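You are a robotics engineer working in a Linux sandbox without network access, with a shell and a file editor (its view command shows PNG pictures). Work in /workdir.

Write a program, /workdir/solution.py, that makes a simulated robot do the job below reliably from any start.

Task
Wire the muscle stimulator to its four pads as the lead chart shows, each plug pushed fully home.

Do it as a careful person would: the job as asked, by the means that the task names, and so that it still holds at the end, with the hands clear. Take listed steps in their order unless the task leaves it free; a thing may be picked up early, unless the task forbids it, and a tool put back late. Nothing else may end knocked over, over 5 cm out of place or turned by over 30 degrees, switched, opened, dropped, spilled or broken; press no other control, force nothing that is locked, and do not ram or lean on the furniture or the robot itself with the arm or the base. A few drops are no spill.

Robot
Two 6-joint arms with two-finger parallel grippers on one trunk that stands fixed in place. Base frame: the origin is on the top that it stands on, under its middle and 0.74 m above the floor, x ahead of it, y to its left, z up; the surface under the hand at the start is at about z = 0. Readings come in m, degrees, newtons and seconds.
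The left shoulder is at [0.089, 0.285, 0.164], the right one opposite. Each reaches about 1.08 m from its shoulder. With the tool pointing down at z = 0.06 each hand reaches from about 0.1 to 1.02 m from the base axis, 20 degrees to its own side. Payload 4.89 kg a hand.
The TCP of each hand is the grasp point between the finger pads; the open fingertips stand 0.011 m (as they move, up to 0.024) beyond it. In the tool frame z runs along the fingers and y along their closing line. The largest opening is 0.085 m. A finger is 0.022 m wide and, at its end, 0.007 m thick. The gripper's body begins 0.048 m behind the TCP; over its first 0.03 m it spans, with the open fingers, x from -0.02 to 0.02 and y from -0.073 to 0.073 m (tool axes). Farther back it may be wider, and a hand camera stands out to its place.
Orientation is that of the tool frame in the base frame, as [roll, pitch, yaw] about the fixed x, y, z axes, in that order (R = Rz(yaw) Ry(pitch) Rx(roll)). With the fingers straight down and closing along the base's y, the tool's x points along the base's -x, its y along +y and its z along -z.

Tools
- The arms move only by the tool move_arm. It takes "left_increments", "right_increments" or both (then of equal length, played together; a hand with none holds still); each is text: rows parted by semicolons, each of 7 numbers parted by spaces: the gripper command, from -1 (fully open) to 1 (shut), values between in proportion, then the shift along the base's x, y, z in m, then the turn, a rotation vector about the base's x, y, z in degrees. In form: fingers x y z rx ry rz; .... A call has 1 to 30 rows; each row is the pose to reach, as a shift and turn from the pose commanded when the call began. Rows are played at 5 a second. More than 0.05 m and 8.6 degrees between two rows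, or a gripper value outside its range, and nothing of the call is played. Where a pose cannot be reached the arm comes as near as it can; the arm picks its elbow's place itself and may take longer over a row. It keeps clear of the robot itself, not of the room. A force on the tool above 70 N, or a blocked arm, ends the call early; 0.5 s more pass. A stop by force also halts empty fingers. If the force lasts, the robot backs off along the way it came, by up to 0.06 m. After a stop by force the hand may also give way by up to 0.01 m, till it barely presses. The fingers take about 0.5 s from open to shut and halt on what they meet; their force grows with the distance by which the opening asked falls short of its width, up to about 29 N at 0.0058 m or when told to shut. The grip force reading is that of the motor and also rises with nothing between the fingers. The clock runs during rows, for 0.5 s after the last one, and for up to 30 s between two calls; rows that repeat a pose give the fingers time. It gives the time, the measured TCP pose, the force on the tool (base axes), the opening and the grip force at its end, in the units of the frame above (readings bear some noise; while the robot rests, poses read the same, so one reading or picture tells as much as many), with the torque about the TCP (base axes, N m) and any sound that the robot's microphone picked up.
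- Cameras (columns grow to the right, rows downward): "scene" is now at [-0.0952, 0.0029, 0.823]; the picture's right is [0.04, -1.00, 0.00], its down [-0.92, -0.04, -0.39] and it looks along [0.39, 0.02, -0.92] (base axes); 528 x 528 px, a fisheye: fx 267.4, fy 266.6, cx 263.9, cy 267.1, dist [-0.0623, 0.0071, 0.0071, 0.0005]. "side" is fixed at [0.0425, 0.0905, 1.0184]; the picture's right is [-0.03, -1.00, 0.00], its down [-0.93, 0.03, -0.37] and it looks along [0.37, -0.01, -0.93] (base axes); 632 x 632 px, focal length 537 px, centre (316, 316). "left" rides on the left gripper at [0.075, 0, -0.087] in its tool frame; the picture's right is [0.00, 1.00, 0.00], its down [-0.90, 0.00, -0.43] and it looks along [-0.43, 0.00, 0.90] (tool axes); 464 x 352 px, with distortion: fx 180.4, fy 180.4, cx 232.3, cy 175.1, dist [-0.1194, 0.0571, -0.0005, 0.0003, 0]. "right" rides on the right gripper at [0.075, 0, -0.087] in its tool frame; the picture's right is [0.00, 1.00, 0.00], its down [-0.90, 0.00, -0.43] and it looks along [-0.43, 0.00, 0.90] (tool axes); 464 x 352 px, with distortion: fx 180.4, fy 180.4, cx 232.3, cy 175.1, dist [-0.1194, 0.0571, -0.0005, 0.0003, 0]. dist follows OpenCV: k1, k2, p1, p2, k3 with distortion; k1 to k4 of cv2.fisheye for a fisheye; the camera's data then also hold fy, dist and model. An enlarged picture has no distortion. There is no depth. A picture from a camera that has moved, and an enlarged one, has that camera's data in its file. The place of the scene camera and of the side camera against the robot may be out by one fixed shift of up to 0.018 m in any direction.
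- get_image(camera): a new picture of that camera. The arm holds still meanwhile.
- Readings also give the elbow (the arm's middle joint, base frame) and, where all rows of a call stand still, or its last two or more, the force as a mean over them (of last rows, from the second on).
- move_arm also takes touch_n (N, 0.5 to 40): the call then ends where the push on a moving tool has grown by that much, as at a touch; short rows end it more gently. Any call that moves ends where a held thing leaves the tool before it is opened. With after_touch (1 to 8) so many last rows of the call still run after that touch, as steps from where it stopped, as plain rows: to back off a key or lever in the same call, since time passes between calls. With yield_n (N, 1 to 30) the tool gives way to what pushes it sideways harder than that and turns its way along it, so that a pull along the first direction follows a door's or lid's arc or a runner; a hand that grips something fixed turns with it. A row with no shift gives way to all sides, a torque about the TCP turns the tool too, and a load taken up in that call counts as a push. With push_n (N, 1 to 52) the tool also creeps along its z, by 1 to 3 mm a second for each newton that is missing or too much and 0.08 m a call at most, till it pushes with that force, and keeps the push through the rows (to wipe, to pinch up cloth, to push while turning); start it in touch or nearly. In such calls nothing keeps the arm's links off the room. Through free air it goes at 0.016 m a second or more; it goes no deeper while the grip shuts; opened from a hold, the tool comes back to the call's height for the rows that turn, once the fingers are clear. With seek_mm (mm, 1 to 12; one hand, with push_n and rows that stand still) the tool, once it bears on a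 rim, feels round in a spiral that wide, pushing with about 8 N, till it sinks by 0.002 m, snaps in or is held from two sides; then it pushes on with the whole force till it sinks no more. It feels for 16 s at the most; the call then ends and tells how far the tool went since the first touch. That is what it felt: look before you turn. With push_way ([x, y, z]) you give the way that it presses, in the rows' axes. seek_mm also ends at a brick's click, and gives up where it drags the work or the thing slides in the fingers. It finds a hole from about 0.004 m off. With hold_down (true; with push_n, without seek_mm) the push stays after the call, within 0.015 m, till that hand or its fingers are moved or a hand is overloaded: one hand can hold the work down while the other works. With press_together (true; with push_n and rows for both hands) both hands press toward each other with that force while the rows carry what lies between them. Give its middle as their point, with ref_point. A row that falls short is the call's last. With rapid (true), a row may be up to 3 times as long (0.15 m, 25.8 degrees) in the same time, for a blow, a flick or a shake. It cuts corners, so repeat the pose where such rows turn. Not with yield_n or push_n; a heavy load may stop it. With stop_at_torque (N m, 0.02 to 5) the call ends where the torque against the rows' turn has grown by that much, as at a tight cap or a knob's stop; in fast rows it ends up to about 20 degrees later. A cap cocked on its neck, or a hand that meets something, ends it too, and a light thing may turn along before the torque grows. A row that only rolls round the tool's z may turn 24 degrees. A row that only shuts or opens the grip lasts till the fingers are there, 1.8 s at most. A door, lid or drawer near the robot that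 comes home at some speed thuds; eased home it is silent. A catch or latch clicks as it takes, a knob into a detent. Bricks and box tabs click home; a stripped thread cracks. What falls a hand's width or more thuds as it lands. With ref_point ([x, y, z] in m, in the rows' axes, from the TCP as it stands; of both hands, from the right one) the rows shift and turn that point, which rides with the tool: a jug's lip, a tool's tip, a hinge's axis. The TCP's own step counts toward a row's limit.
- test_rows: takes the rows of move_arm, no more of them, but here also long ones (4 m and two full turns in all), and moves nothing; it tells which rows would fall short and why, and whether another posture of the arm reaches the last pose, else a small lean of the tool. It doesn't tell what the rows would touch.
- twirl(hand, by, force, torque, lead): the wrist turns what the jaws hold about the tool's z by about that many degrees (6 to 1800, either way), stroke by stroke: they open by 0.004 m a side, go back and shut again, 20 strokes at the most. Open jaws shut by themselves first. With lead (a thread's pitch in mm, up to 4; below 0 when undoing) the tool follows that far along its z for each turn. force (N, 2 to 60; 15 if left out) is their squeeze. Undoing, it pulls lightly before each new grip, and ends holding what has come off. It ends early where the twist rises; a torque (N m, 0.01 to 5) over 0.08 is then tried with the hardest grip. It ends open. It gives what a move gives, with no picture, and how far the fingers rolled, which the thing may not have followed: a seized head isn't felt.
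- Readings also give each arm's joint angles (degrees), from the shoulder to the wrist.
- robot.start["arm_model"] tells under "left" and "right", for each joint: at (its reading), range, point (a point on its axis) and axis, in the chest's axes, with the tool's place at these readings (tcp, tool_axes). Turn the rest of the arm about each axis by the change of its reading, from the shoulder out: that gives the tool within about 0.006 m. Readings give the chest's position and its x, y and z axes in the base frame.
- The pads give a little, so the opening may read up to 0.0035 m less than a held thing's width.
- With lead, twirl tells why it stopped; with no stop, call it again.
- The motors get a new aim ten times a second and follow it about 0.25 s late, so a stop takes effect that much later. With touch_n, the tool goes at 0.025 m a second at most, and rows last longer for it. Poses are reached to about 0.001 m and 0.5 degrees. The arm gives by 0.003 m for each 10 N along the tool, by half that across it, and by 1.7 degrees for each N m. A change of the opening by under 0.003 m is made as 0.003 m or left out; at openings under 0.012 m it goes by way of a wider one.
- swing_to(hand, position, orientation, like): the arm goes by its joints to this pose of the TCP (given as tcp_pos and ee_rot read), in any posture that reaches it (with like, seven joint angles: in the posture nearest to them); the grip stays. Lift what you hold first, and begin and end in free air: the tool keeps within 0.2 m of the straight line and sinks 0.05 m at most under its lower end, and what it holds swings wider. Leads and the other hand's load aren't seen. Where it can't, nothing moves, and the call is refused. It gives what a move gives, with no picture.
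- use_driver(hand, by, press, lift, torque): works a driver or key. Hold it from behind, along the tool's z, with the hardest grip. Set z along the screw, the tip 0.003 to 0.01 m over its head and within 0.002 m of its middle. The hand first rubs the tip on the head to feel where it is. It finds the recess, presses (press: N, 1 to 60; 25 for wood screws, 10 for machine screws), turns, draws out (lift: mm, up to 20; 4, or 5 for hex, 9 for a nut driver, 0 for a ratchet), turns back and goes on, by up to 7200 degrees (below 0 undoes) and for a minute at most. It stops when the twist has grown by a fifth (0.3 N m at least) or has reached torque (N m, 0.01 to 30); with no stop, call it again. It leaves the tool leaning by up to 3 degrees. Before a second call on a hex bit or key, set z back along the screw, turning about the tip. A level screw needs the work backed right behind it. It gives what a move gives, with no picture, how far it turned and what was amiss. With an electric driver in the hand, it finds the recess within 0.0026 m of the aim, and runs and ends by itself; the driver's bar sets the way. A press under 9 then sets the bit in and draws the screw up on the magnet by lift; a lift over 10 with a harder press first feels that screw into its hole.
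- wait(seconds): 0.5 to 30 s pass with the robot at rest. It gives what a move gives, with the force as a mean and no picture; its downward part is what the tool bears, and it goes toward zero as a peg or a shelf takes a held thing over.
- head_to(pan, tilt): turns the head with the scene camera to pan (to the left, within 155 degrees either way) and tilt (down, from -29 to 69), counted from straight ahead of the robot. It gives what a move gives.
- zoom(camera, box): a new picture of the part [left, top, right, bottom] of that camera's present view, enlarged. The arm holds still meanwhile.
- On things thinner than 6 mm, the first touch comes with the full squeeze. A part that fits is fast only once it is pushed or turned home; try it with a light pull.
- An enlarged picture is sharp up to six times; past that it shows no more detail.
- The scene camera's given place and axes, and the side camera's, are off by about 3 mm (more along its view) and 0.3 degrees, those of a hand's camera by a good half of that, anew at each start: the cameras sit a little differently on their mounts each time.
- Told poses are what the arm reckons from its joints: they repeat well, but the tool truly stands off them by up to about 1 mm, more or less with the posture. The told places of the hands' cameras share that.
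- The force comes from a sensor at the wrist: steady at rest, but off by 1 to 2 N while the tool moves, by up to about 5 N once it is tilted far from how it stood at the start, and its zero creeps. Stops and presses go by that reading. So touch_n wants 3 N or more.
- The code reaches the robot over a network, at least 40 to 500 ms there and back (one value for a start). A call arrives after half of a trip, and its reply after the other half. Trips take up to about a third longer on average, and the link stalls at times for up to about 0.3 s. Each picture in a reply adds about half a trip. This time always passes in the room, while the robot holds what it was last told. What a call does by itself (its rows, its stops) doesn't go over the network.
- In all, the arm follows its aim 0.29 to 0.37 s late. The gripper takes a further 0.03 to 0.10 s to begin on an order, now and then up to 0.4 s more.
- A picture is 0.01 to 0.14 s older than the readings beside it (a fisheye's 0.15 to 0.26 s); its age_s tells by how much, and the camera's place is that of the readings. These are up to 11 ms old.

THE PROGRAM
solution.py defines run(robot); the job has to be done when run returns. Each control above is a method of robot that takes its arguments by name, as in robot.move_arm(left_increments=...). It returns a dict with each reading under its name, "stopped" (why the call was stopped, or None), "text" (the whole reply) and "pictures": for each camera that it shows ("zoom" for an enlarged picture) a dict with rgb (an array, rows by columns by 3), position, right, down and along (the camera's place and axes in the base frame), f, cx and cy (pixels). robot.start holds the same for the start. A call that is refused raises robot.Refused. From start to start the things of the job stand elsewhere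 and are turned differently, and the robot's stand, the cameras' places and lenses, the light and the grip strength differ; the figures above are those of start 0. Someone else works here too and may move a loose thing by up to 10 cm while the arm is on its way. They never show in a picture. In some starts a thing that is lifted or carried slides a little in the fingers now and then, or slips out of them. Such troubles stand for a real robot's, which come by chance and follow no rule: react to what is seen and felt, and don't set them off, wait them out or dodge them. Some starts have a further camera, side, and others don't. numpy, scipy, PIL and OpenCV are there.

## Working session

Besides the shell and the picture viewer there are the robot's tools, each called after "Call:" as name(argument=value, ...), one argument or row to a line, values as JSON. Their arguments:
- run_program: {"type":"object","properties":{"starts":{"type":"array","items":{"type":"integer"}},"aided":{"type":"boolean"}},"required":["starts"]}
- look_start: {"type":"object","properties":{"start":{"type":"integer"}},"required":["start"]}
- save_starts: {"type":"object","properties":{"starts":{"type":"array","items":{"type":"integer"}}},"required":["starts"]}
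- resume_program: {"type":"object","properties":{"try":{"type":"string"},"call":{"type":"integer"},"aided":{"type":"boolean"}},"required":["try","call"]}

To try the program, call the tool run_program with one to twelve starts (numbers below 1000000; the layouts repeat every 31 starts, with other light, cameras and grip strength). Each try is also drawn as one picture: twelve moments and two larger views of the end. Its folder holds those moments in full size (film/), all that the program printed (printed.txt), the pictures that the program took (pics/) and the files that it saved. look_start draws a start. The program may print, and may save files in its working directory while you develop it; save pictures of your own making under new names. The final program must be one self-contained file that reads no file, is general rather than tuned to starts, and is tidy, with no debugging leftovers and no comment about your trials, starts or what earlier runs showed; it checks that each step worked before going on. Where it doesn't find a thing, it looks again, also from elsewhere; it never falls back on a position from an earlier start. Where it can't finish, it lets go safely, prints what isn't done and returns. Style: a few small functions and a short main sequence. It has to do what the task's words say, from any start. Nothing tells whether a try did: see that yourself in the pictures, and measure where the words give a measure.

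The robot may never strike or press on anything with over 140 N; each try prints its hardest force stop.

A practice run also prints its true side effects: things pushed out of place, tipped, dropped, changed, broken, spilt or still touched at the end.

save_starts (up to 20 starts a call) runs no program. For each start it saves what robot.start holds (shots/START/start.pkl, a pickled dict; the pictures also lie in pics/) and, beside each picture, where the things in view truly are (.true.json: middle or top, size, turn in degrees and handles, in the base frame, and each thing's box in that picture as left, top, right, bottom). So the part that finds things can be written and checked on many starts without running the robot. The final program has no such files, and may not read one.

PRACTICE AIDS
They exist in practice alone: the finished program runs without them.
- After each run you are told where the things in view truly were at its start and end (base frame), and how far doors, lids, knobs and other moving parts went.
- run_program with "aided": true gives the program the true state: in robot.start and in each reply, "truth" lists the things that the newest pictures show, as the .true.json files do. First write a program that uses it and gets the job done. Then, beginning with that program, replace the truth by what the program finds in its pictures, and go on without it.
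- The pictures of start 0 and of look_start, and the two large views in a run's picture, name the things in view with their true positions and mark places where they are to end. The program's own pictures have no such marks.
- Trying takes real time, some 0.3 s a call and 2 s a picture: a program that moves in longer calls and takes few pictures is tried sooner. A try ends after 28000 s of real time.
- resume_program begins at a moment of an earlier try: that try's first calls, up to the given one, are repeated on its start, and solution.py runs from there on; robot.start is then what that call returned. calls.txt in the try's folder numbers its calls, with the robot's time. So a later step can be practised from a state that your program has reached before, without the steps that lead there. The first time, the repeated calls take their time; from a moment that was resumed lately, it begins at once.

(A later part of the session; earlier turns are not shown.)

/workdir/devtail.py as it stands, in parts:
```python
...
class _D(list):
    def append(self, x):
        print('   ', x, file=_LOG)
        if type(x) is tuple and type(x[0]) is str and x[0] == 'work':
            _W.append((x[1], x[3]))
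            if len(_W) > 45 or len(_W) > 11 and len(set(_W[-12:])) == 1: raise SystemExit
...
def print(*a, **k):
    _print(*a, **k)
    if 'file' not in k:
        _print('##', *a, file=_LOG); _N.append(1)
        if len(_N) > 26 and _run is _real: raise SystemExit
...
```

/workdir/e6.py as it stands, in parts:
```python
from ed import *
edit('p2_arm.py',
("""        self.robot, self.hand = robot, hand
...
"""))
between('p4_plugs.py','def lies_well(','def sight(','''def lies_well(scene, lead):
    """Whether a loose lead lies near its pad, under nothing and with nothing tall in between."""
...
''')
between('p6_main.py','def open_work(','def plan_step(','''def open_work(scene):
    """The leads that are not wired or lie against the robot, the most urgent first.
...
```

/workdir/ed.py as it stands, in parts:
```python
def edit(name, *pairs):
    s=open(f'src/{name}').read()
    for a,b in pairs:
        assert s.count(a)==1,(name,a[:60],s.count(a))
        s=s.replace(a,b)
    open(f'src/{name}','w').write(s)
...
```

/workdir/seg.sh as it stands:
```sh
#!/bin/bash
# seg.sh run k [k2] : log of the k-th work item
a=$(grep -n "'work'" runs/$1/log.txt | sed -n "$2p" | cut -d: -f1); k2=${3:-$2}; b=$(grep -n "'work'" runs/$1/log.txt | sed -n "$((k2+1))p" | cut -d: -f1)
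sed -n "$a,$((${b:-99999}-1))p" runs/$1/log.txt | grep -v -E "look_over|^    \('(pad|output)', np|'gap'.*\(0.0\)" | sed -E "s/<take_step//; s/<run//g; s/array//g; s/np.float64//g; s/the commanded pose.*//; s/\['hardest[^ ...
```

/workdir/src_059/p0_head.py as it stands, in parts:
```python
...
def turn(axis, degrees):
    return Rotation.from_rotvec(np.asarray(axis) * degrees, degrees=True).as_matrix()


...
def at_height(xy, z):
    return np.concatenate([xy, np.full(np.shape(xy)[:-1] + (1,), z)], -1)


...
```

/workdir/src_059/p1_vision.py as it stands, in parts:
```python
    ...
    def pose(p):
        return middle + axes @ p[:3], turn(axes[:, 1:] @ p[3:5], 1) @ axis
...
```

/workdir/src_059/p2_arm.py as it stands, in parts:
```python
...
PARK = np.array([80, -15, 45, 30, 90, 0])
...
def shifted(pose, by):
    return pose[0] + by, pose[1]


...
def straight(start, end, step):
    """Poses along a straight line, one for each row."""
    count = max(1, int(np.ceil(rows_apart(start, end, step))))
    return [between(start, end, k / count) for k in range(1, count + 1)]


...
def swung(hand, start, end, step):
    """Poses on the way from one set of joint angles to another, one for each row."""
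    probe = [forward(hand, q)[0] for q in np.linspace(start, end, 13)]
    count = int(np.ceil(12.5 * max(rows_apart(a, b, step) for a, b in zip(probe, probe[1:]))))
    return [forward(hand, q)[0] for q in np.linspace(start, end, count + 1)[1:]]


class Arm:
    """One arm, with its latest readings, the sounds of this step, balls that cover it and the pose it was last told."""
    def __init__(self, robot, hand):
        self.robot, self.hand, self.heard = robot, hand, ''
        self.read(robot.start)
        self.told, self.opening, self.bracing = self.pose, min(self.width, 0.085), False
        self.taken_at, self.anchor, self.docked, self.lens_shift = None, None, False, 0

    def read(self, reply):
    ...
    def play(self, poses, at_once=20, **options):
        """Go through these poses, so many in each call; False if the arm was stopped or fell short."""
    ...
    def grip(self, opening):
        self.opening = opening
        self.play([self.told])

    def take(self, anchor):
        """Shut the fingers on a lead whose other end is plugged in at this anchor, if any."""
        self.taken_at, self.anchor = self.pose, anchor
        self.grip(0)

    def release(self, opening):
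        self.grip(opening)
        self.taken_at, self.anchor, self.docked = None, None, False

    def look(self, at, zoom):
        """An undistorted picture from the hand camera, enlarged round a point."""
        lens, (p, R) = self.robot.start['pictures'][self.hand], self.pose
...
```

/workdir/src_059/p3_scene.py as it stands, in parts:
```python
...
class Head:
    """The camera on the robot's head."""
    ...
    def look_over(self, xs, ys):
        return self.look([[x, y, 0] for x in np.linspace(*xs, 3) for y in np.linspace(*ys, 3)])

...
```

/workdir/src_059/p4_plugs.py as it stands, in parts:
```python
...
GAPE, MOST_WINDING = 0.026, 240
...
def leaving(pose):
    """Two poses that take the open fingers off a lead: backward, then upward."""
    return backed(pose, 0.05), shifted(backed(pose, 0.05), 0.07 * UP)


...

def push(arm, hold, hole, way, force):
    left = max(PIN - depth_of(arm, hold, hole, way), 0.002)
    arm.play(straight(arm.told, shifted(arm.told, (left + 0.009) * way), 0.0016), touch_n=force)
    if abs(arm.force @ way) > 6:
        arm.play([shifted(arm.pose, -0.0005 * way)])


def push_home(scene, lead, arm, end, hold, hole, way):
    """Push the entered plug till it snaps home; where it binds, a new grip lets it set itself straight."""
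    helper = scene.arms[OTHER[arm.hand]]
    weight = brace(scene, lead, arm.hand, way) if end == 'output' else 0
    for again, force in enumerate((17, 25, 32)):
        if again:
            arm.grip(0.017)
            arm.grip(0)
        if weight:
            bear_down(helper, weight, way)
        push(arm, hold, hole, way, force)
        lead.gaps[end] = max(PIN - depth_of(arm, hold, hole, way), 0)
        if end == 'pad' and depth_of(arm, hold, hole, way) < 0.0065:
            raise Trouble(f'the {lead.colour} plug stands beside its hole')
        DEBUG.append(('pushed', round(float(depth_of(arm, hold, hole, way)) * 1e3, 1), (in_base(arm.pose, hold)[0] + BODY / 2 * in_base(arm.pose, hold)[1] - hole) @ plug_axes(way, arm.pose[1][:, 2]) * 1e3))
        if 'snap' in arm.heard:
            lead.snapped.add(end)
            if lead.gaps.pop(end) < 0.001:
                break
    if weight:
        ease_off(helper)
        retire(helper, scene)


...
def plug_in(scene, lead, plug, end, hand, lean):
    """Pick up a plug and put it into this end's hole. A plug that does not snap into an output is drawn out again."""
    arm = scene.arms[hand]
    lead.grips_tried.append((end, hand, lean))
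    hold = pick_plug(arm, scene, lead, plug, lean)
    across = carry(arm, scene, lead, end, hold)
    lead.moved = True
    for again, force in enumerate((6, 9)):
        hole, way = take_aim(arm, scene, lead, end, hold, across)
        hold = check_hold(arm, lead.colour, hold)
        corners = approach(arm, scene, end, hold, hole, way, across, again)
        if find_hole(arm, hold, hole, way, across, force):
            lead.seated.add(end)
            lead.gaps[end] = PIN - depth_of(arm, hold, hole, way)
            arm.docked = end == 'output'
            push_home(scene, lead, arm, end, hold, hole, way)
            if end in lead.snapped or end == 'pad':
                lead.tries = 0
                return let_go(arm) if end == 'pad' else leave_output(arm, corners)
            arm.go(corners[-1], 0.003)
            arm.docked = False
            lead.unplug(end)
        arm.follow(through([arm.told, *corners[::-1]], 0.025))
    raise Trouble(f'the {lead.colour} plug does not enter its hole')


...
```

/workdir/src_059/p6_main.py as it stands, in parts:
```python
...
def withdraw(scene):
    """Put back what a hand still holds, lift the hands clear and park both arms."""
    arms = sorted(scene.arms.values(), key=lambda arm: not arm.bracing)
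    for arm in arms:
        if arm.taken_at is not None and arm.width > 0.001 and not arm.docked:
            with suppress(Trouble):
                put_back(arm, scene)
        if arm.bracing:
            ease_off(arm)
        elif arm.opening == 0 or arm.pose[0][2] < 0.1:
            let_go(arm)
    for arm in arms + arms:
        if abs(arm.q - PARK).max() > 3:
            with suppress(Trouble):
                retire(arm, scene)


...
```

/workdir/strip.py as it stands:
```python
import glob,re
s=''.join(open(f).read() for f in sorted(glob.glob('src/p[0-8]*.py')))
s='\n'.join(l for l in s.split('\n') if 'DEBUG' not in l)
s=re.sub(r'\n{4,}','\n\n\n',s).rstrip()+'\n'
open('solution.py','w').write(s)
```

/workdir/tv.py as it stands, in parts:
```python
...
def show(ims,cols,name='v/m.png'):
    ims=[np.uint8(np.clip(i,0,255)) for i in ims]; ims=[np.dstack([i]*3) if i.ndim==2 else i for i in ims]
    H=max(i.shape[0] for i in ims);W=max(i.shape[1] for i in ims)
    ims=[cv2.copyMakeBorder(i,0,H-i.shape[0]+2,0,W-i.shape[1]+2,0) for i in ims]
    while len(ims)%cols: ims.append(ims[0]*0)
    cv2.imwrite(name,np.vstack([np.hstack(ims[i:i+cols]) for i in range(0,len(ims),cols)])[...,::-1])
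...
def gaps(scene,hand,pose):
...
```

View /workdir/v/m.png

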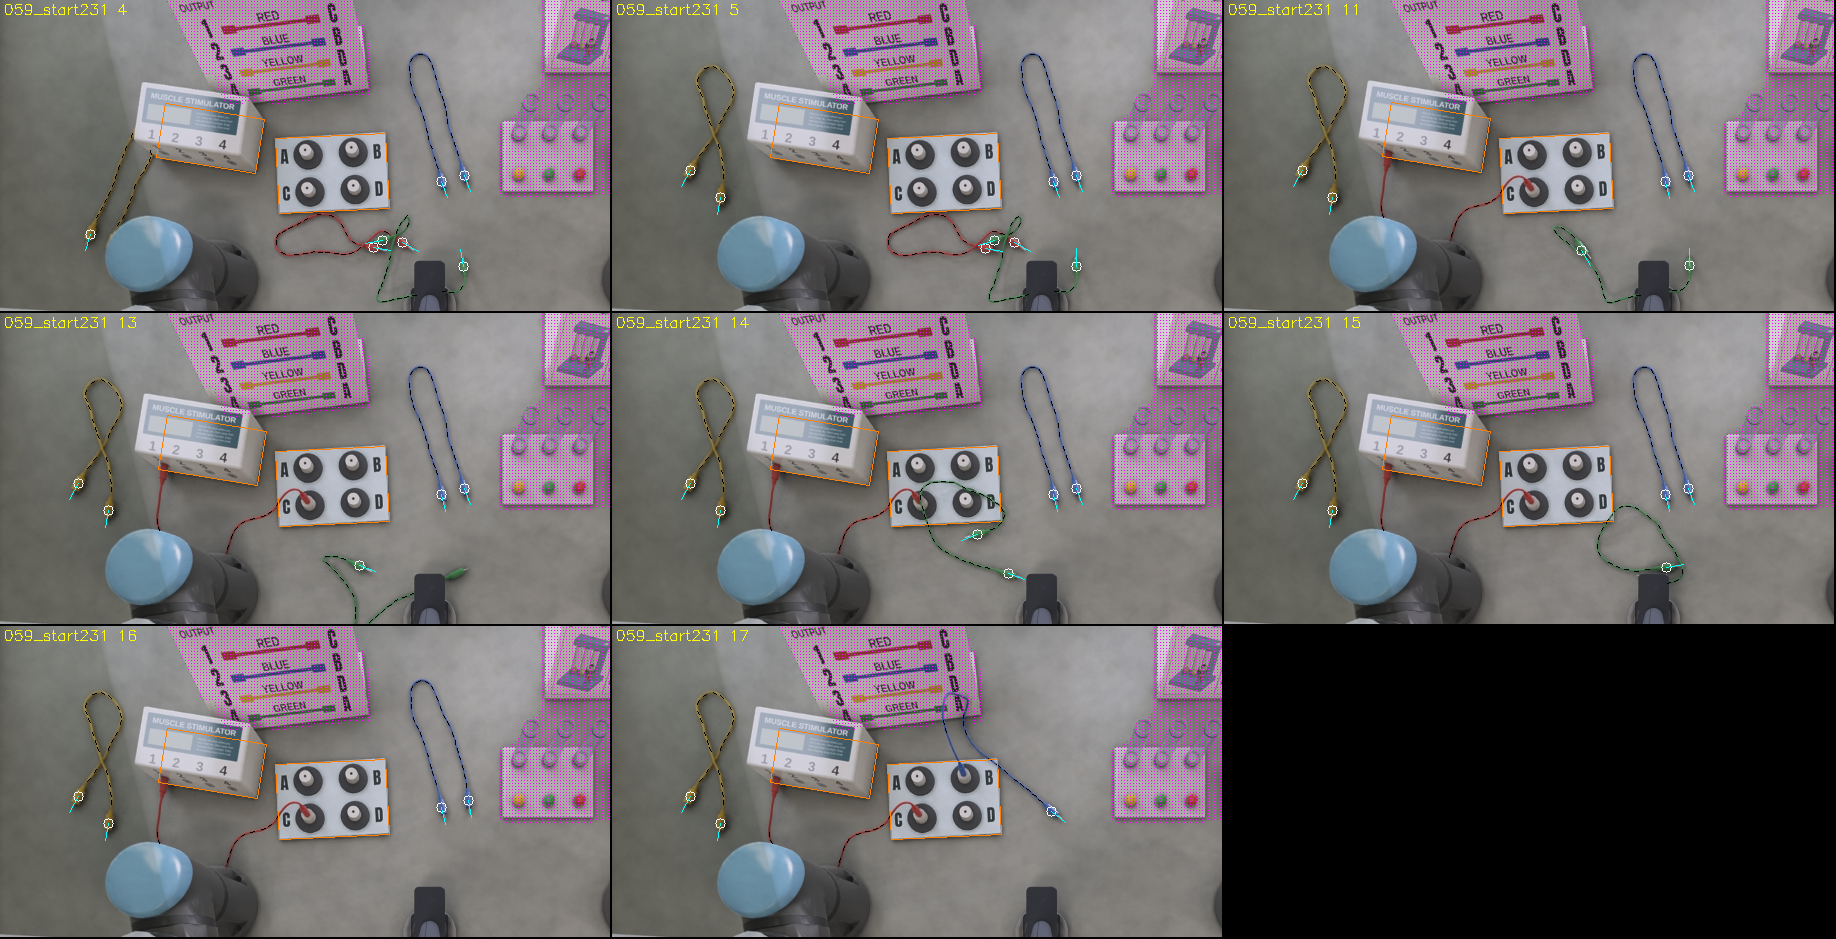

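```bash
cd /workdir; grep -B2 "'work', 'green'" runs/059_start231/log.txt | grep landing | cut -c1-200; W=180 ./seg.sh 059_start231 11 15 | grep -v "landing\|'state'\|withdraw l \[-0.0\|look"; cat > q.py <<'E'
from sv import *
show([Z('059_start75',n)['pic']['rgb'] for n in (102,103,104,105)],2)
E
python q.py
```

```text
    ('landing', 'left', array([  0.225,   0.484,   0.   , 140.   ]), (20, 24), np.float64(0.09108996529603866), (array([ 0.14 , -0.065,  0.   , 90.   ]), 180))
    ('landing', 'left', array([  0.0195,   0.0745,   0.    , 110.    ]), (0, 0), np.float64(0.11778219079808566), (array([  0.165,   0.01 ,   0.   , 105.   ]), 180))
    ('landing', 'left', array([  0.009 ,   0.1165,   0.    , 130.    ]), (0, 0), np.float64(0.10683457740384317), (array([  0.165,   0.01 ,   0.   , 105.   ]), 0))
    ('landing', 'left', array([0.0135, 0.1495, 0.    , 0.    ]), (0, 0), np.float64(0.1010290374118588), (array([  0.165,   0.01 ,   0.   , 105.   ]), -90))
    ('landing', 'left', array([ 0.2835,  0.1975,  0.008 , 90.    ]), (0, 0), np.float64(0.1238187329585531), (array([ 0.14, -0.14,  0.  , 90.  ]), 0))
    ('landing', 'right', array([0.1545, 0.1135, 0.    , 0.    ]), (0, 0), np.float64(0.14872492213659683), (array([ 0.165, -0.015,  0.   ,  0.   ]), 0))
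 ('work', 'green', ['pad', 'output'], 'move_lead', ([ 0.0195, 0.0745, 0. , 110. ]), '')
272 t735 travel<pinch<move_lead l [0.0187 0.0749 0.1139] [180, 0, 110] F [0.5, 0.2, 1.3] w 0.0204 0.0 
274 t738 come_down<pinch<move_lead l [0.0182 0.0747 0.0446] [180, 0, 65] F [-0.3, -0.1, 0.0] w 0.0204 0.1 
275 t740 come_down<pinch<move_lead l [0.0182 0.0742 0.027 ] [180, 0, 65] F [0.1, 1.0, 2.9] w 0.0204 0.6 row 6 (left hand): TOUCH; the c
277 t743 grip<take<pinch l [0.0182 0.0744 0.0269] [180, 0, 65] F [-0.5, 0.5, 0.5] w 0.0 32.1 
## green lead: it is not in the fingers
278 t744 grip<release<let_go l [0.0182 0.0744 0.027 ] [180, 0, 65] F [-0.5, 0.1, 0.6] w 0.0261 0.0 
279 t746 let_go<withdraw l [0.0182 0.0747 0.1466] [180, 0, 65] F [-0.2, -0.3, 0.7] w 0.0261 0.0 
280 t752 rise<retire<withdraw l [0.0179 0.0744 0.2598] [180, 0, 65] F [-0.4, 0.4, 0.3] w 0.0261 0.1 
 ('work', 'green', ['pad', 'output'], 'move_lead', ([ 0.009 , 0.1165, 0. , 130. ]), '')
285 t773 travel<pinch<move_lead l [0.009 0.117 0.1134] [-180, 0, 130] F [-0.2, -0.2, 0.5] w 0.0201 0.0 
287 t776 come_down<pinch<move_lead l [-0.0051 0.1116 0.0447] [180, 0, 133] F [-0.2, 0.2, 0.5] w 0.0201 0.0 
288 t778 come_down<pinch<move_lead l [-0.0052 0.1111 0.0242] [180, 0, 133] F [0.1, 0.7, 2.8] w 0.0201 0.0 row 6 (left hand): TOUCH; the c
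290 t780 grip<take<pinch l [-0.0053 0.1111 0.0241] [180, 0, 133] F [-0.2, 0.0, 1.8] w 0.0 32.7 
## green lead: it is not in the fingers
291 t782 grip<release<let_go l [-0.0053 0.1111 0.0241] [180, 0, 133] F [-0.7, 0.1, 1.5] w 0.0261 0.0 
 ('work', 'green', ['pad', 'output'], 'move_lead', ([0.0135, 0.1495, 0. , 0. ]), '')
298 t811 travel<pinch<move_lead l [0.0143 0.1495 0.1139] [-180, 0, 0] F [-0.4, 0.3, 0.7] w 0.0201 0.0 
300 t814 come_down<pinch<move_lead l [0.013 0.1501 0.0443] [-180, 0, -6] F [0.0, 0.6, 0.4] w 0.0201 0.1 
301 t816 come_down<pinch<move_lead l [0.0122 0.1506 0.0242] [-180, 0, -6] F [0.3, 0.3, 1.9] w 0.0201 0.0 row 6 (left hand): TOUCH; the c
303 t818 grip<take<pinch l [0.0122 0.1506 0.0244] [-180, 0, -6] F [0.3, 0.2, 1.2] w 0.0027 39.7 
304 t819 pinch<move_lead l [0.0123 0.1507 0.0294] [-180, 0, -6] F [-0.5, -0.5, 0.5] w 0.0027 39.9 
305 t822 move_lead l [0.0239 0.1509 0.2049] [-180, 0, -6] F [0.0, 0.5, -0.2] w 0.0027 39.9 
306 t824 move_lead l [0.0471 0.1509 0.3789] [-180, 0, -6] F [0.0, 0.3, 0.1] w 0.0027 39.7 
307 t826 move_lead l [0.071 0.1505 0.5515] [-180, 0, -6] F [0.0, 0.4, -0.8] w 0.0024 39.6 
308 t828 move_lead l [0.0785 0.1504 0.6081] [-180, 0, -6] F [-0.3, 0.0, 0.1] w 0.0024 39.8 
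309 t833 move_lead l [0.1094 0.1005 0.3377] [180, 0, 15] F [0.2, 0.4, 0.4] w 0.0024 40.0 
310 t838 move_lead l [0.1684 0.1155 0.0355] [-180, 0, 15] F [-0.4, -0.1, 0.6] w 0.0024 39.8 
311 t839 grip<release<let_go l [0.1682 0.1153 0.0353] [-180, 0, 15] F [-0.3, 0.2, 0.5] w 0.0255 0.1 
312 t842 let_go<move_lead l [0.1674 0.1157 0.1559] [-180, 0, 15] F [0.2, 0.9, 0.4] w 0.0255 0.0 
313 t847 rise<retire<withdraw l [0.1676 0.1157 0.2601] [-180, 0, 15] F [0.2, 0.7, 0.9] w 0.0255 0.0 
 ('work', 'green', ['pad', 'output'], 'move_lead', ([ 0.2835, 0.1975, 0.008 , 90. ]), '')
318 t872 travel<pinch<move_lead l [0.2834 0.197 0.1222] [-180, 0, 90] F [-0.6, 0.0, 1.3] w 0.0195 0.2 
320 t874 come_down<pinch<move_lead l [0.2701 0.1906 0.053 ] [-180, 0, 99] F [0.1, 0.6, 1.3] w 0.0195 0.0 
321 t876 come_down<pinch<move_lead l [0.2712 0.1907 0.0323] [-180, 0, 99] F [-0.5, 0.1, 1.6] w 0.0195 0.0 row 6 (left hand): TOUCH; the c
323 t878 grip<take<pinch l [0.2712 0.1907 0.0322] [-180, 0, 99] F [-0.1, 0.1, 1.3] w 0.0015 39.5 
324 t880 pinch<move_lead l [0.2708 0.1905 0.037 ] [-180, 0, 99] F [0.0, -0.9, 0.5] w 0.0015 39.8 
325 t882 move_lead l [0.2706 0.1901 0.1847] [180, 0, 99] F [0.2, -0.3, 0.6] w 0.0015 39.4 
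326 t884 move_lead l [0.2716 0.1904 0.3566] [180, 0, 99] F [-0.4, -1.1, -0.3] w 0.0015 39.7 
327 t887 move_lead l [0.2708 0.1907 0.5284] [180, 0, 99] F [-0.3, -0.1, -0.3] w 0.0015 40.0 
328 t888 move_lead l [0.2708 0.1907 0.5863] [180, 0, 99] F [-0.2, -0.2, 0.6] w 0.0015 39.7 
329 t893 move_lead l [ 0.1101 -0.1404 0.4656] [180, 0, 90] F [-0.6, 0.5, 0.1] w 0.0015 39.7 
330 t898 move_lead l [0.17 0.0644 0.128 ] [180, 0, 90] F [0.4, -0.2, 0.9] w 0.0015 39.9 
331 t900 move_lead l [ 0.1698 -0.0165 0.0358] [180, 0, 90] F [-0.1, 0.5, 0.7] w 0.0015 39.5 
332 t902 grip<release<let_go l [ 0.1698 -0.0165 0.0358] [180, 0, 90] F [-0.2, 0.7, 0.7] w 0.0255 0.1 
333 t904 let_go<move_lead l [ 0.1698 -0.0163 0.156 ] [180, 0, 90] F [-0.5, 0.4, 0.9] w 0.0255 0.0 
334 t910 rise<retire<withdraw l [ 0.1697 -0.0165 0.2597] [180, 0, 90] F [0.3, 0.6, 0.4] w 0.0255 0.0 
 ('work', 'green', ['pad', 'output'], 'move_lead', ([0.1545, 0.1135, 0. , 0. ]), '')
339 t933 travel<pinch<move_lead r [0.1545 0.114 0.1128] [-180, 0, 0] F [0.5, 1.0, 1.2] w 0.0201 0.1 
341 t935 come_down<pinch<move_lead r [0.1545 0.1121 0.0442] [-180, 0, 3] F [0.8, 0.5, 0.5] w 0.0201 0.0 
342 t938 come_down<pinch<move_lead r [0.155 0.1116 0.0243] [-180, 0, 3] F [1.0, 0.7, 0.7] w 0.0201 0.1 row 6 (right hand): TOUCH; the 
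344 t940 grip<take<pinch r [0.155 0.1116 0.0246] [-180, 0, 3] F [1.0, 0.4, 1.4] w 0.0027 39.9 
345 t941 pinch<move_lead r [0.1549 0.1114 0.0291] [-180, 0, 3] F [1.2, 0.3, 0.4] w 0.0027 39.8 
346 t944 move_lead r [0.1544 0.1112 0.1779] [-180, 0, 3] F [0.7, -0.1, 0.5] w 0.0027 39.9 
347 t946 move_lead r [0.1542 0.1115 0.3551] [-180, 0, 3] F [0.5, 0.0, -0.2] w 0.0027 39.3 
348 t948 move_lead r [0.1548 0.1114 0.5311] [-180, 0, 3] F [0.2, 0.3, -0.3] w 0.0027 39.6 
349 t949 move_lead r [0.1547 0.1117 0.5605] [180, 0, 3] F [1.1, 0.1, -0.6] w 0.0027 39.5 
350 t954 move_lead r [0.3174 0.0155 0.2391] [-180, 0, 0] F [0.4, 0.6, 0.4] w 0.0027 39.9 
351 t958 move_lead r [ 0.3137 -0.045 0.0362] [-180, 0, 0] F [0.7, 0.2, 0.7] w 0.0027 39.6 
352 t960 grip<release<let_go r [ 0.3136 -0.0451 0.0362] [-180, 0, 0] F [0.6, 0.4, 0.6] w 0.0255 0.1 
353 t962 let_go<move_lead r [ 0.3134 -0.0449 0.1559] [-180, 0, 0] F [0.3, 0.0, 0.2] w 0.0255 0.0 
354 t967 rise<retire<withdraw r [ 0.3137 -0.0453 0.2597] [-180, 0, 0] F [0.9, 0.3, 0.0] w 0.0255 0.0 
355 t971 travel<retire<withdraw r [-0.0395 -0.2138 0.6724] [-180, 0, -100] F [0.3, 0.3, 0.0] w 0.0255 0.1 
```

View /workdir/v/m.png

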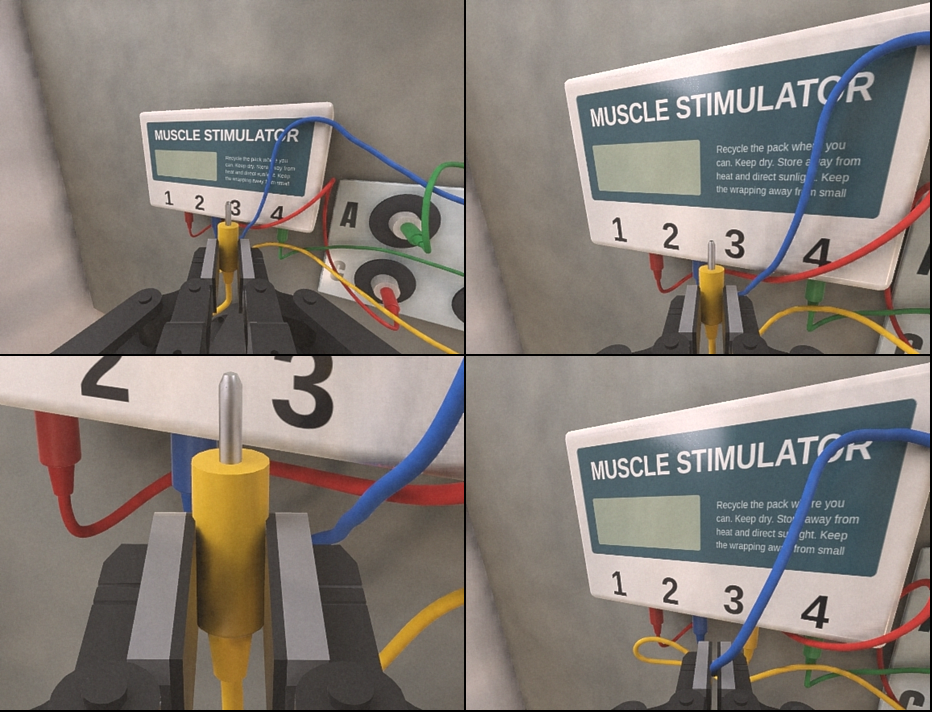

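```bash
cd /workdir; cat > q.py <<'E'
import re,glob
n=0
for f in sorted(glob.glob('runs/04[2-9]*/log.txt')+glob.glob('runs/05*/log.txt')):
    L=open(f).read().split('\n'); seq=[]; work=''
    for i,l in enumerate(L+["'work'"]):
        if "'work'" in l:
            if "('output'" in work:
                n+=1
                if len(seq)>2 or seq and not seq[-1].endswith('s'): print(f[5:-8],work.split("'")[3],' '.join(seq))
            seq=[]; work=l
        if "('peck'" in l and float(l.split(',')[3])>2.7: seq.append('|')
        if "('pushed'" in l:
            seq.append(l.split(',')[1].strip()+('s' if 'snap' in L[i-1]+L[i-2] else ''))
print(n)
# landings near the post
for f in sorted(glob.glob('runs/04[2-9]*/log.txt')+glob.glob('runs/05*/log.txt')):
    moved=set()
    for l in open(f):
        if "'work'" in l:
            c=l.split("'")[3]; p=eval(re.search(r'array\((\[.*?\])\)',l).group(1))
            if c in moved and p[0]<0.085 and abs(p[1])<0.3: print(f[5:-8],c,p)
            if 'move_lead' in l: moved.add(c)
E
python q.py; ls runs/059_start231/film runs/059_start231/pics | head -20; grep -n "^CORD\|CORD =" src/*.py; cat t16.py | head -30; cat build.sh; sed -n 345,356p runs/059_start231/calls.txt | cut -c1-100
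```

```text
042_start13 red |
042_start15 red | 11.2s 13.6
042_start16 red | 11.1 12.7s 14.7
042_start16 blue | 9.2 13.5s
042_start16 yellow | 8.1 13.4s
042_start18 green | 11.6s 14.3
042_start18 blue | 12.5s 13.3
042_start18 yellow | 9.1 13.5s
042_start45 red | 20.2 23.9 28.6
042_start51 red | 7.9 8.5 8.5
042_start51 blue | 9.7 10.3 11.2 | 9.2 9.3 11.8
045_start13 red | 11.3s 14.5
045_start13 green | 9.1 15.2s
045_start36 red | 9.1 14.0s
045_start36 green | 11.3s 12.8 13.1
045_start36 yellow | 9.4 13.9s
045_start37 green | 12.9s 12.7 13.0
045_start37 yellow | 12.2s 12.5 13.8
045_start44 green | 9.0 13.9s
045_start50 red | 12.7s 12.9 13.2
045_start50 blue | 12.9s 14.5
045_start50 green | 9.9 14.7s
045_start82 red | 12.8s 14.0
046_start113 green | 11.2 15.9s
046_start113 yellow | 12.8s 12.8 12.9
046_start113 blue | 12.9s 13.1
046_start32 red | 12.1s 12.4 14.5
046_start35 red | 13.0s 13.2
046_start35 green | 9.7 14.3s
046_start40 green | 12.5s 11.9 13.3
046_start41 green | 8.8 9.6 14.4s
046_start41 blue | 8.6 14.1s
046_start76 blue | 11.6s 15.3
046_start76 yellow | 11.6 14.7s
046_start76 green |
047_start107 red | 17.8 22.6 27.7 | 17.0s
047_start107 green | 12.4s 13.1
047_start144 blue | 10.2 15.7s
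048_start21 blue | 9.0 14.3s
048_start22 red | 8.6 15.5s
048_start22 green | 9.8 14.5s
048_start22 yellow | 10.8s 16.2
048_start23 red | 13.0s 15.3
048_start23 green | 9.6 14.4s
048_start23 yellow | 8.5 14.3s
048_start24 red | 13.0s 13.6
048_start24 green | 8.7 14.0s
048_start25 red |
048_start25 red | 14.6 20.4 26.3
048_start25 red | 12.8 18.9 23.9 | 9.8 16.6s
048_start25 yellow | 10.2 10.2 16.1s
048_start25 green | 10.4 15.8 17.9
048_start25 green | 7.7 14.7s
048_start26 green | 8.2 14.3s
048_start26 blue | 8.5 13.6s
048_start26 yellow | 11.6s 11.7 12.7
052_start138 red | 12.0s 16.7
052_start138 yellow | 8.7 17.3s
052_start175 yellow | 8.4 16.0s
052_start47 red | 9.0 14.3s
052_start47 yellow | 12.2s 12.9 14.9
052_start67 red | 12.7s 13.1
052_start67 blue | 13.0s 13.5
052_start67 yellow | 9.2 13.8s
052_start68 red | 18.0 22.0 26.6
052_start68 blue | 7.4 18.0s
052_start68 yellow | 9.3 16.0s
052_start81 red | 12.7s 13.2
052_start81 blue | 12.7s 13.0 20.0
052_start81 yellow | 9.3 14.4s
054_start169 red | 13.0 17.8 22.7 | 17.1s
054_start169 blue | 12.6 17.9s
054_start206 red | 8.9 17.7s
054_start206 green | 9.0 14.9s
054_start206 yellow | 8.5 10.7 14.3
054_start27 blue | 11.9s 12.7 21.4
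054_start27 yellow | 9.1 14.6s
054_start28 red | 7.4 15.1 24.3
054_start29 red | 12.8s 14.0
054_start29 blue | 8.8 13.6s
054_start30 blue | 9.5 16.2s
057_start31 red | 8.7 14.0s
057_start31 green | 12.1s 13.1
057_start31 blue | 6.1 14.2 17.0 | 14.2s
057_start31 yellow | 8.6 14.8s
057_start33 red | 17.0 21.2 25.6 | 16.1s
057_start34 red | 9.6 13.9s
057_start34 green | 9.0 13.8s
057_start34 blue | 7.7 13.9s
057_start34 yellow | 12.7s 12.9 14.4
057_start38 green | 12.1s 13.2
057_start38 blue | 11.8s 14.5
057_start38 yellow | 12.9s 14.4
057_start39 green | 8.8 14.1s
057_start42 red | 12.8s 16.6
057_start42 yellow | 11.3s 14.3
057_start43 blue | 12.7s 14.5
057_start43 yellow | 12.9s 13.4
057_start48 red | 8.8 15.1s
058_start200 red | 11.6s 15.8
058_start237 red | 12.0s 13.9
058_start237 yellow | 12.8s 16.2
058_start56 red | 12.8 17.8 21.8 | 16.8s
058_start56 yellow | 13.0s 12.8 13.7
058_start59 red | 12.5s 15.6
058_start60 red | 8.9 13.6s
058_start60 blue | 8.3 13.9s
058_start60 yellow | 8.8 13.4s
058_start66 green | 8.6 13.9s
058_start66 yellow | 9.2 13.9s
058_start71 red | 10.7 13.5s
058_start71 blue | 11.0s 12.6 12.8
058_start73 red | 12.4s 16.6
058_start73 green | 9.3 14.0s
058_start73 yellow | 9.0 13.3s
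059_start112 yellow | 11.6s 12.5 19.6
059_start231 blue | 11.7 14.8s
059_start231 yellow | 12.9s 13.0
059_start46 red | 10.9 12.5s 12.9
059_start46 green | 7.0 13.5s
059_start49 green | 12.9s 14.7
059_start49 yellow | 12.9s 14.2
059_start54 red | 7.4 12.8s 16.1
059_start54 green | 12.4s 13.7
059_start54 yellow | 9.2 14.1s
059_start63 red | 11.4s 12.8 13.4
059_start63 green | 11.1 16.9 18.5
059_start63 green | 9.7 14.2s
059_start72 red | 9.0 16.5s
059_start72 blue | 7.9 15.7s
059_start75 red | 9.4 15.2s
059_start75 blue | 13.0s 14.0
059_start75 green | 8.0 13.5s
059_start75 yellow | 10.8 8.4 10.7
059_start78 red | 11.3s 13.5
059_start78 green | 10.8 14.4s
059_start78 yellow | 8.5 14.0s
059_start98 red | 12.0s 12.8 16.6
059_start98 green |
059_start98 green | 9.5 14.8s
059_start98 blue | 12.8s 13.7
059_start99 red | 16.7 21.7 25.9 | 16.7s
059_start99 green | 12.1s 13.7
059_start99 blue | 10.3 17.0s
282
042_start45 blue [0.081, 0.0475, 0.0, 230.0]
059_start231 green [0.0195, 0.0745, 0.0, 110.0]
059_start231 green [0.009, 0.1165, 0.0, 130.0]
059_start231 green [0.0135, 0.1495, 0.0, 0.0]
059_start78 red [0.0795, 0.1615, 0.0, 270.0]
runs/059_start231/film:
00_0s.png
01_33s.png
02_105s.png
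03_170s.png
04_296s.png
05_421s.png
06_656s.png
07_933s.png
08_1150s.png
09_1356s.png
10_1470s.png
11_1489s.png

runs/059_start231/pics:
000_left.json
000_left.png
000_right.json
000_right.png
000_scene.json
src/p0_head.py:34:PIN, BODY, PLUG_RADIUS, FILLET, CORD = 0.014, 0.0282, 0.006, 0.001, 0.5

def read_wiring(head):
    head.chart = look_at_chart(head)
    leads = [Lead('red',0,'C',2),Lead('blue',1,'B',1),Lead('yellow',2,'D',3),Lead('green',3,'A',0)]
    for l in leads:
        l.seated = set(PRESET.get(l.colour, ('pad', 'output'))); l.snapped = set(l.seated); l.moved = bool(l.seated); l.gaps = {e: 0 for e in l.seated}
    return leads
PRESET = {'yellow': ['pad']}
MOST_SLIDES = 0
#!/bin/bash
# build.sh [final | trialfile]
cd /workdir
if [ "$1" = final ]; then cat src/p[0-8]*.py | grep -v DEBUG | cat -s > /dev/null; python strip.py; else cat src/p[0-8]*.py $1 devtail.py > solution.py; fi
python -m py_compile solution.py
345 941.2 s move_arm
346 943.5 s move_arm
347 945.8 s move_arm
348 948.1 s move_arm
349 949.4 s move_arm
350 954.4 s move_arm
351 958.1 s move_arm
352 959.6 s move_arm
353 961.9 s move_arm
354 967.2 s move_arm
355 971.3 s move_arm
356 971.7 s zoom
```

```bash
cd /workdir; grep -h "push<push_home.*left the tool" runs/04[2-9]*/log.txt runs/05*/log.txt | cut -c1-150; cat > e.py <<'E'
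from ed import *
edit('p2_arm.py',
("""        self.taken_at, self.anchor, self.docked, self.lens_shift = None, None, False, 0
""","""        self.taken_at, self.taken_width, self.anchor, self.docked, self.lens_shift = None, 0, None, False, 0
"""),
("""        self.grip(0)

    def release(""","""        self.grip(0)
        self.taken_width = self.width

    def still_holds(self):
        \"\"\"Whether what the fingers took is still between them, and not just a cord in its place.\"\"\"
        return self.taken_at is not None and self.width > max(self.taken_width - 0.003, 0.001)

    def release("""))
edit('p6_main.py',("arm.taken_at is not None and arm.width > 0.001 and not arm.docked","arm.still_holds() and not arm.docked"))
edit('p4_plugs.py',
("""def push(arm, hold, hole, way, force):
    left""","""def push(arm, hold, hole, way, force):
    \"\"\"Push the plug with up to this force; False if it slips in the fingers.\"\"\"
    left"""),
("""    if abs(arm.force @ way) > 6:
        arm.play([shifted(arm.pose, -0.0005 * way)])
""","""    firm = arm.width > 0.009 and 'left the tool' not in (arm.stopped or '')
    if abs(arm.force @ way) > 6:
        arm.play([shifted(arm.pose, -0.0005 * way)])
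    return firm
"""),
("        push(arm, hold, hole, way, force)\n","        firm = push(arm, hold, hole, way, force)\n"),
("""            if lead.gaps.pop(end) < 0.001:
                break
""","""            if lead.gaps.pop(end) < 0.001:
                break
        if not firm:
            break
"""),
("if end in lead.snapped or end == 'pad':","if end in lead.snapped or end == 'pad' or not arm.still_holds():"))
E
python e.py; cat pre.py | head -20; cat > t17.py <<'E'

def trial(robot):
    arm = Arm(robot, 'right'); arm.opening = 0
    head = Head(robot); head.lens = robot.get_image(camera='scene')['pictures']['scene']
    def snap():
        p = arm.pose[0]
        arm.look(p, 1.0)
        head.look(np.array([p + [0.12, 0.12, 0.1], p - [0.12, 0.12, 0.1], p + [0.12, -0.12, 0], p - [0.12, -0.12, 0]]))
    snap()
    arm.release(GAPE)
    snap()
    clear, above = leaving(arm.told)
    arm.play(straight(arm.told, clear, 0.02) + straight(clear, above, 0.03))
    snap()
    arm.play(straight(arm.told, (at_height(arm.told[0][:2], 0.26), arm.told[1]), 0.005), 30, touch_n=3.5)
    snap()
    rows = swung('right', arm.q, PARK, 0.045)
    arm.play(rows)
    snap()
    robot.wait(seconds=10)
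    snap()
    head.look_over((-0.12, 0.5), (-0.48, 0.14))
E
./build.sh t17.py; sed -n '/^class Head/,/def correct(/p' src/p3_scene.py
```

```text
122 t262 push<push_home<plug_in l [0.267  0.572  0.0572] [165, -14, -5] F [-1.5, 1.5, -1.7] w 0.012 31.7 oF [6.9, -4.3, 50.1] ['heard: snap'] row 12 (
622 t1396 push<push_home<plug_in l [0.2759 0.5062 0.056 ] [165, -4, -8] F [-0.9, -0.4, 0.4] w 0.0115 21.6 oF [1.1, -7.9, 40.2] ['stops so far: 1, the 
404 t1008 push<push_home<plug_in r [0.2818 0.4232 0.0557] [-155, -3, 0] F [-2.8, -4.0, 0.9] w 0.0116 27.1 oF [10.0, -2.1, 39.3]  row 7 (right hand): t

def read_wiring(head):
    head.chart = look_at_chart(head)
    leads = [Lead('red',0,'C',2),Lead('blue',1,'B',1),Lead('yellow',2,'D',3),Lead('green',3,'A',0)]
    for l in leads:
        l.seated = set(PRESET.get(l.colour, ('pad', 'output'))); l.snapped = set(l.seated); l.moved = bool(l.seated); l.gaps = {e: 0 for e in l.seated}
    return leads
class Head:
    """The camera on the robot's head."""

    def __init__(self, robot):
        self.robot, self.lens, self.chart, self.first = robot, None, None, None
        self.shift, self.calibrated = np.zeros(3), False

    def corrected(self, pic):
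        return dict(pic, position=pic['position'] + self.shift)

    def correct(self, shift):
```

Call:
resume_program(
  try="059_start231",
  call=351,
)

```text
start 231: the program ran to its end; ended at 992 s after 21 calls; force stops 0; side effects: stim green lead is still touched; picture: runs/060_start231/film.png
truly, at the start (base frame, m): red lead middle [0.239, 0.173, 0.013]; red plug middle [0.121, 0.124, 0.006], turned -58.0 degrees; red plug middle [0.146, 0.085, 0.006], turned -58.0 degrees; blue lead middle [0.401, -0.006, 0.002]; blue plug middle [0.253, -0.025, 0.006], turned -74.0 degrees; blue plug middle [0.266, -0.069, 0.006], turned -74.0 degrees; yellow lead middle [0.278, 0.602, 0.002]; yellow plug middle [0.151, 0.68, 0.006], turned -113.0 degrees; yellow plug middle [0.133, 0.637, 0.006], turned -113.0 degrees; green lead middle [0.289, 0.464, 0.002]; green plug middle [0.185, 0.571, 0.006], turned -127.0 degrees; green plug middle [0.158, 0.535, 0.006], turned -127.0 degrees; clear tube middle [0.345, -0.175, 0.064], turned 180.0 degrees; lead chart middle [0.487, 0.278, 0.089], turned -83.0 degrees; pad board middle [0.272, 0.195, 0.014], turned -87.0 degrees; clear tube middle [0.345, -0.235, 0.064], turned 180.0 degrees
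truly, at the end (base frame, m): red lead middle [0.18, 0.407, 0.034]; red plug middle [0.233, 0.238, 0.04], turned -3.0 degrees; red plug middle [0.288, 0.512, 0.036], turned 82.0 degrees; blue lead middle [0.402, -0.013, 0.002]; blue plug middle [0.253, -0.026, 0.006], turned -78.0 degrees; blue plug middle [0.267, -0.076, 0.006], turned -86.0 degrees; yellow lead middle [0.383, 0.655, 0.005]; yellow plug middle [0.224, 0.641, 0.008], turned -98.0 degrees; yellow plug middle [0.276, 0.705, 0.006], turned -120.0 degrees; green lead middle [-0.058, -0.213, 0.552]; green plug middle [-0.048, -0.177, 0.553], turned -49.0 degrees; green plug middle [-0.047, -0.217, 0.331], turned -76.0 degrees
```

```bash
cd /workdir; cat > q.py <<'E'
from sv import *
ims=[cv2.resize(Z('060_start231',n)['pic']['rgb'],(400,330)) for n in range(1,14)]
show(ims,4)
E
python q.py
```

```text
(no output)
```

View /workdir/v/m.png

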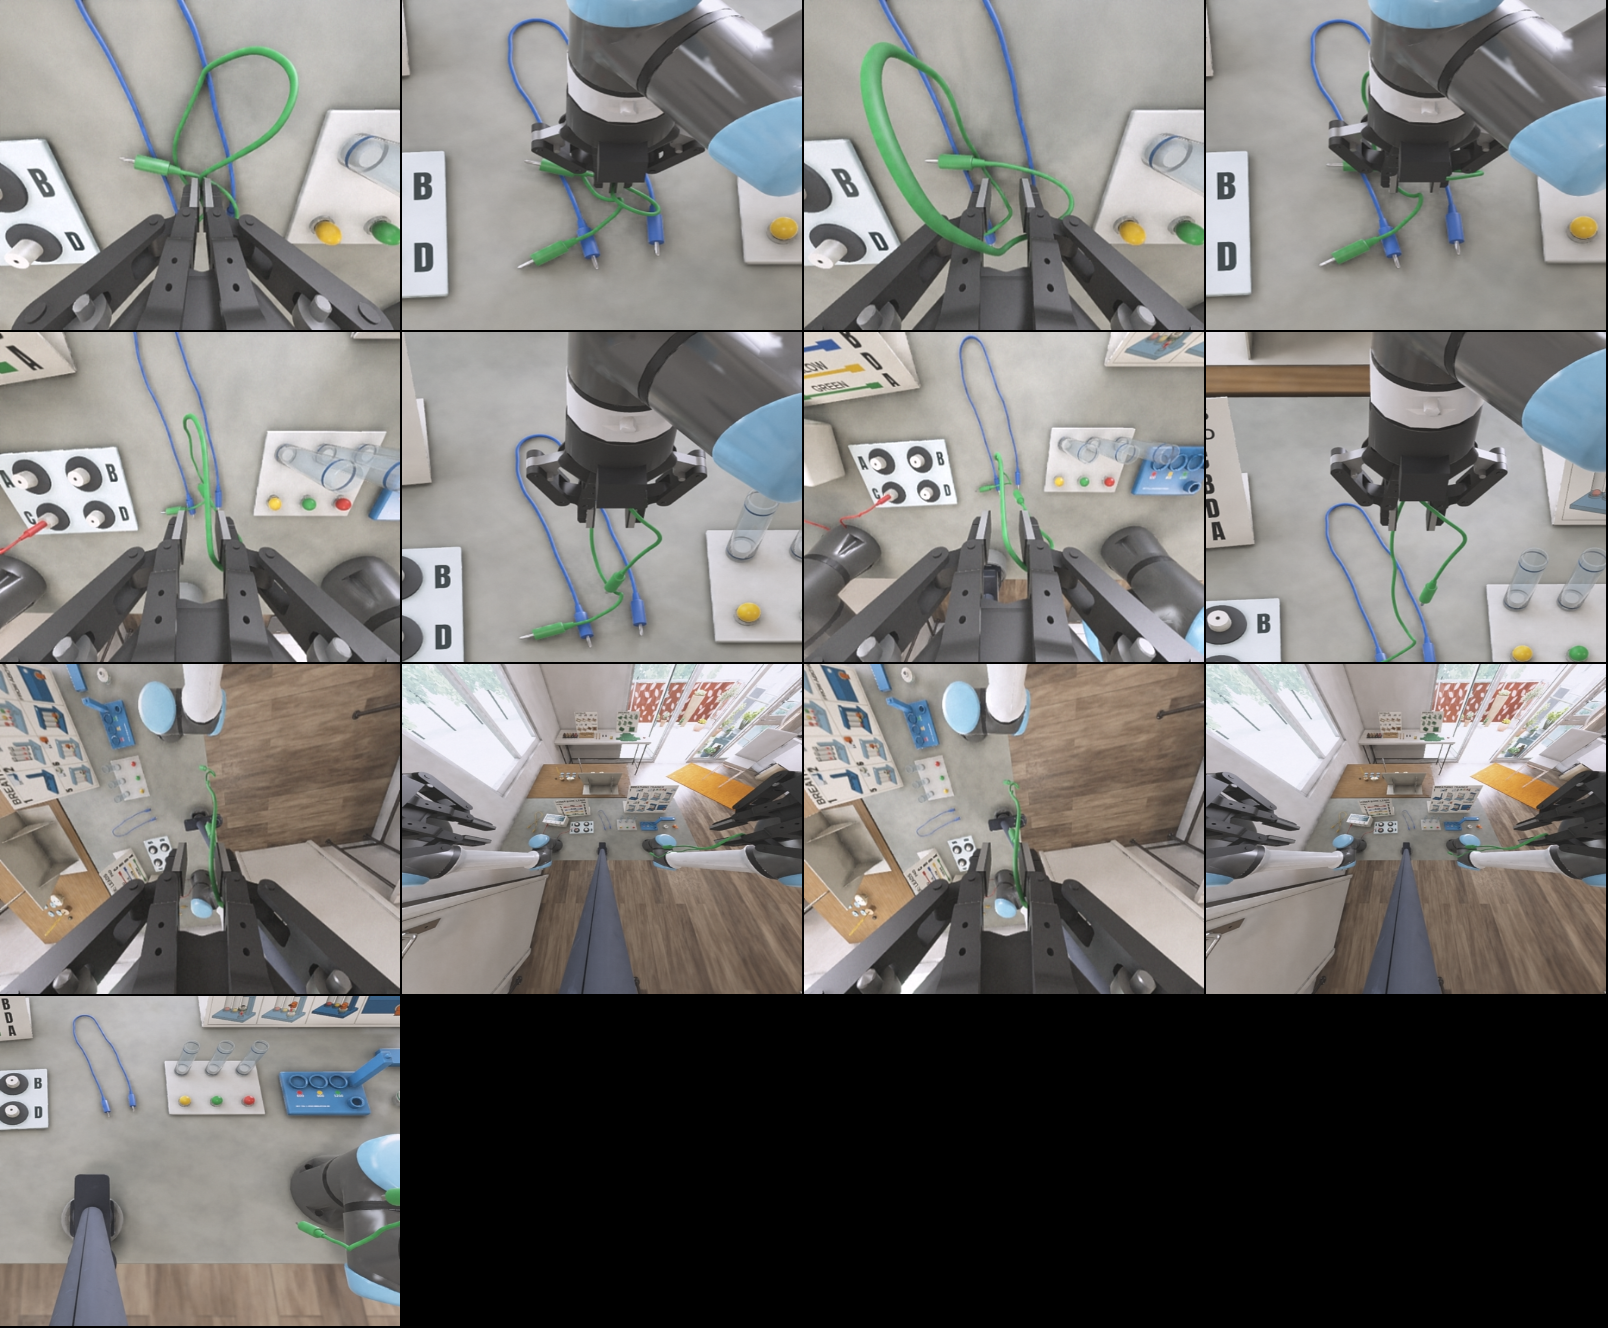

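```bash
cd /workdir; grep -n "def enlarged" -A8 src/p1_vision.py; grep -n "def cord_beside" -A14 src/p1_vision.py; cat > t17.py <<'E'

def trial(robot):
    arm = Arm(robot, 'right'); arm.opening = 0
    def snap():
        arm.look(arm.pose[0], 2.0)
    arm.release(GAPE)
    clear, above = leaving(arm.told)
    arm.play(straight(arm.told, clear, 0.02) + straight(clear, above, 0.03))
    snap()
    p, R = home = arm.told
    arm.grip(0.085); snap()
    for roll in (35, -35, 55, -55):
        arm.play(straight(arm.told, (p, turn(R[:, 0], roll) @ R), 0.02) + [(p, turn(R[:, 0], roll) @ R)] * 2); snap()
    arm.play(straight(arm.told, home, 0.02)); snap()
    arm.grip(GAPE)
    arm.play(straight(arm.told, (at_height(arm.told[0][:2], 0.26), arm.told[1]), 0.02))
    snap()
E
./build.sh t17.py
```

```text
3:def enlarged(robot, camera, box):
4-    try:
5-        return robot.zoom(camera=camera, box=np.round(box).astype(int).ravel().tolist())['pictures']['zoom']
6-    except robot.Refused as refusal:
7-        raise Trouble(f'the {camera} camera does not show that place: {refusal}') from refusal
8-
9-
10-def project(pic, points):
11-    """Pixels of base-frame points; the slight distortion of a hand camera is left out."""
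361:def cord_beside(pic, middle, axis, colours, along, aside):
362-    """Whether a cord of one of these colours runs beside a lying lead, within these bounds along it and to either side."""
363-    step = 0.0003
364-    u, v = np.moveaxis(grid((along[0], -aside[1]), (along[1], aside[1]), step), -1, 0)
365-    view = top_view([pic], middle + u[..., None] * unit(axis * [1, 1, 0]) + v[..., None] * unit(np.cross(UP, axis)))
366-    return ((np.max([tint(view, colour) for colour in colours], 0) > 0.4) & (abs(v) >= aside[0])).sum() * step ** 2 > 1.2e-5
367-
368-
369-def finger_middle(pic, pose, opening, reach):
370-    """Where along the tool's y, within this reach of the TCP, the picture shows the middle between the two pads."""
371-    step = 0.00005
372-    half = round((opening / 2 + 0.009 + reach) / step)
373-    y, z = np.meshgrid(np.arange(-half, half + 1) * step, np.linspace(-0.008, 0.018, 27))
374-    faces = sample(log_colours(pic).mean(-1), project(pic, pose[0] + np.dstack([0 * y + PAD_HALF, y, z]) @ pose[1].T))
375-    edges = np.sqrt(abs(ndimage.gaussian_filter1d(faces.mean(0), 3, order=1)))
```

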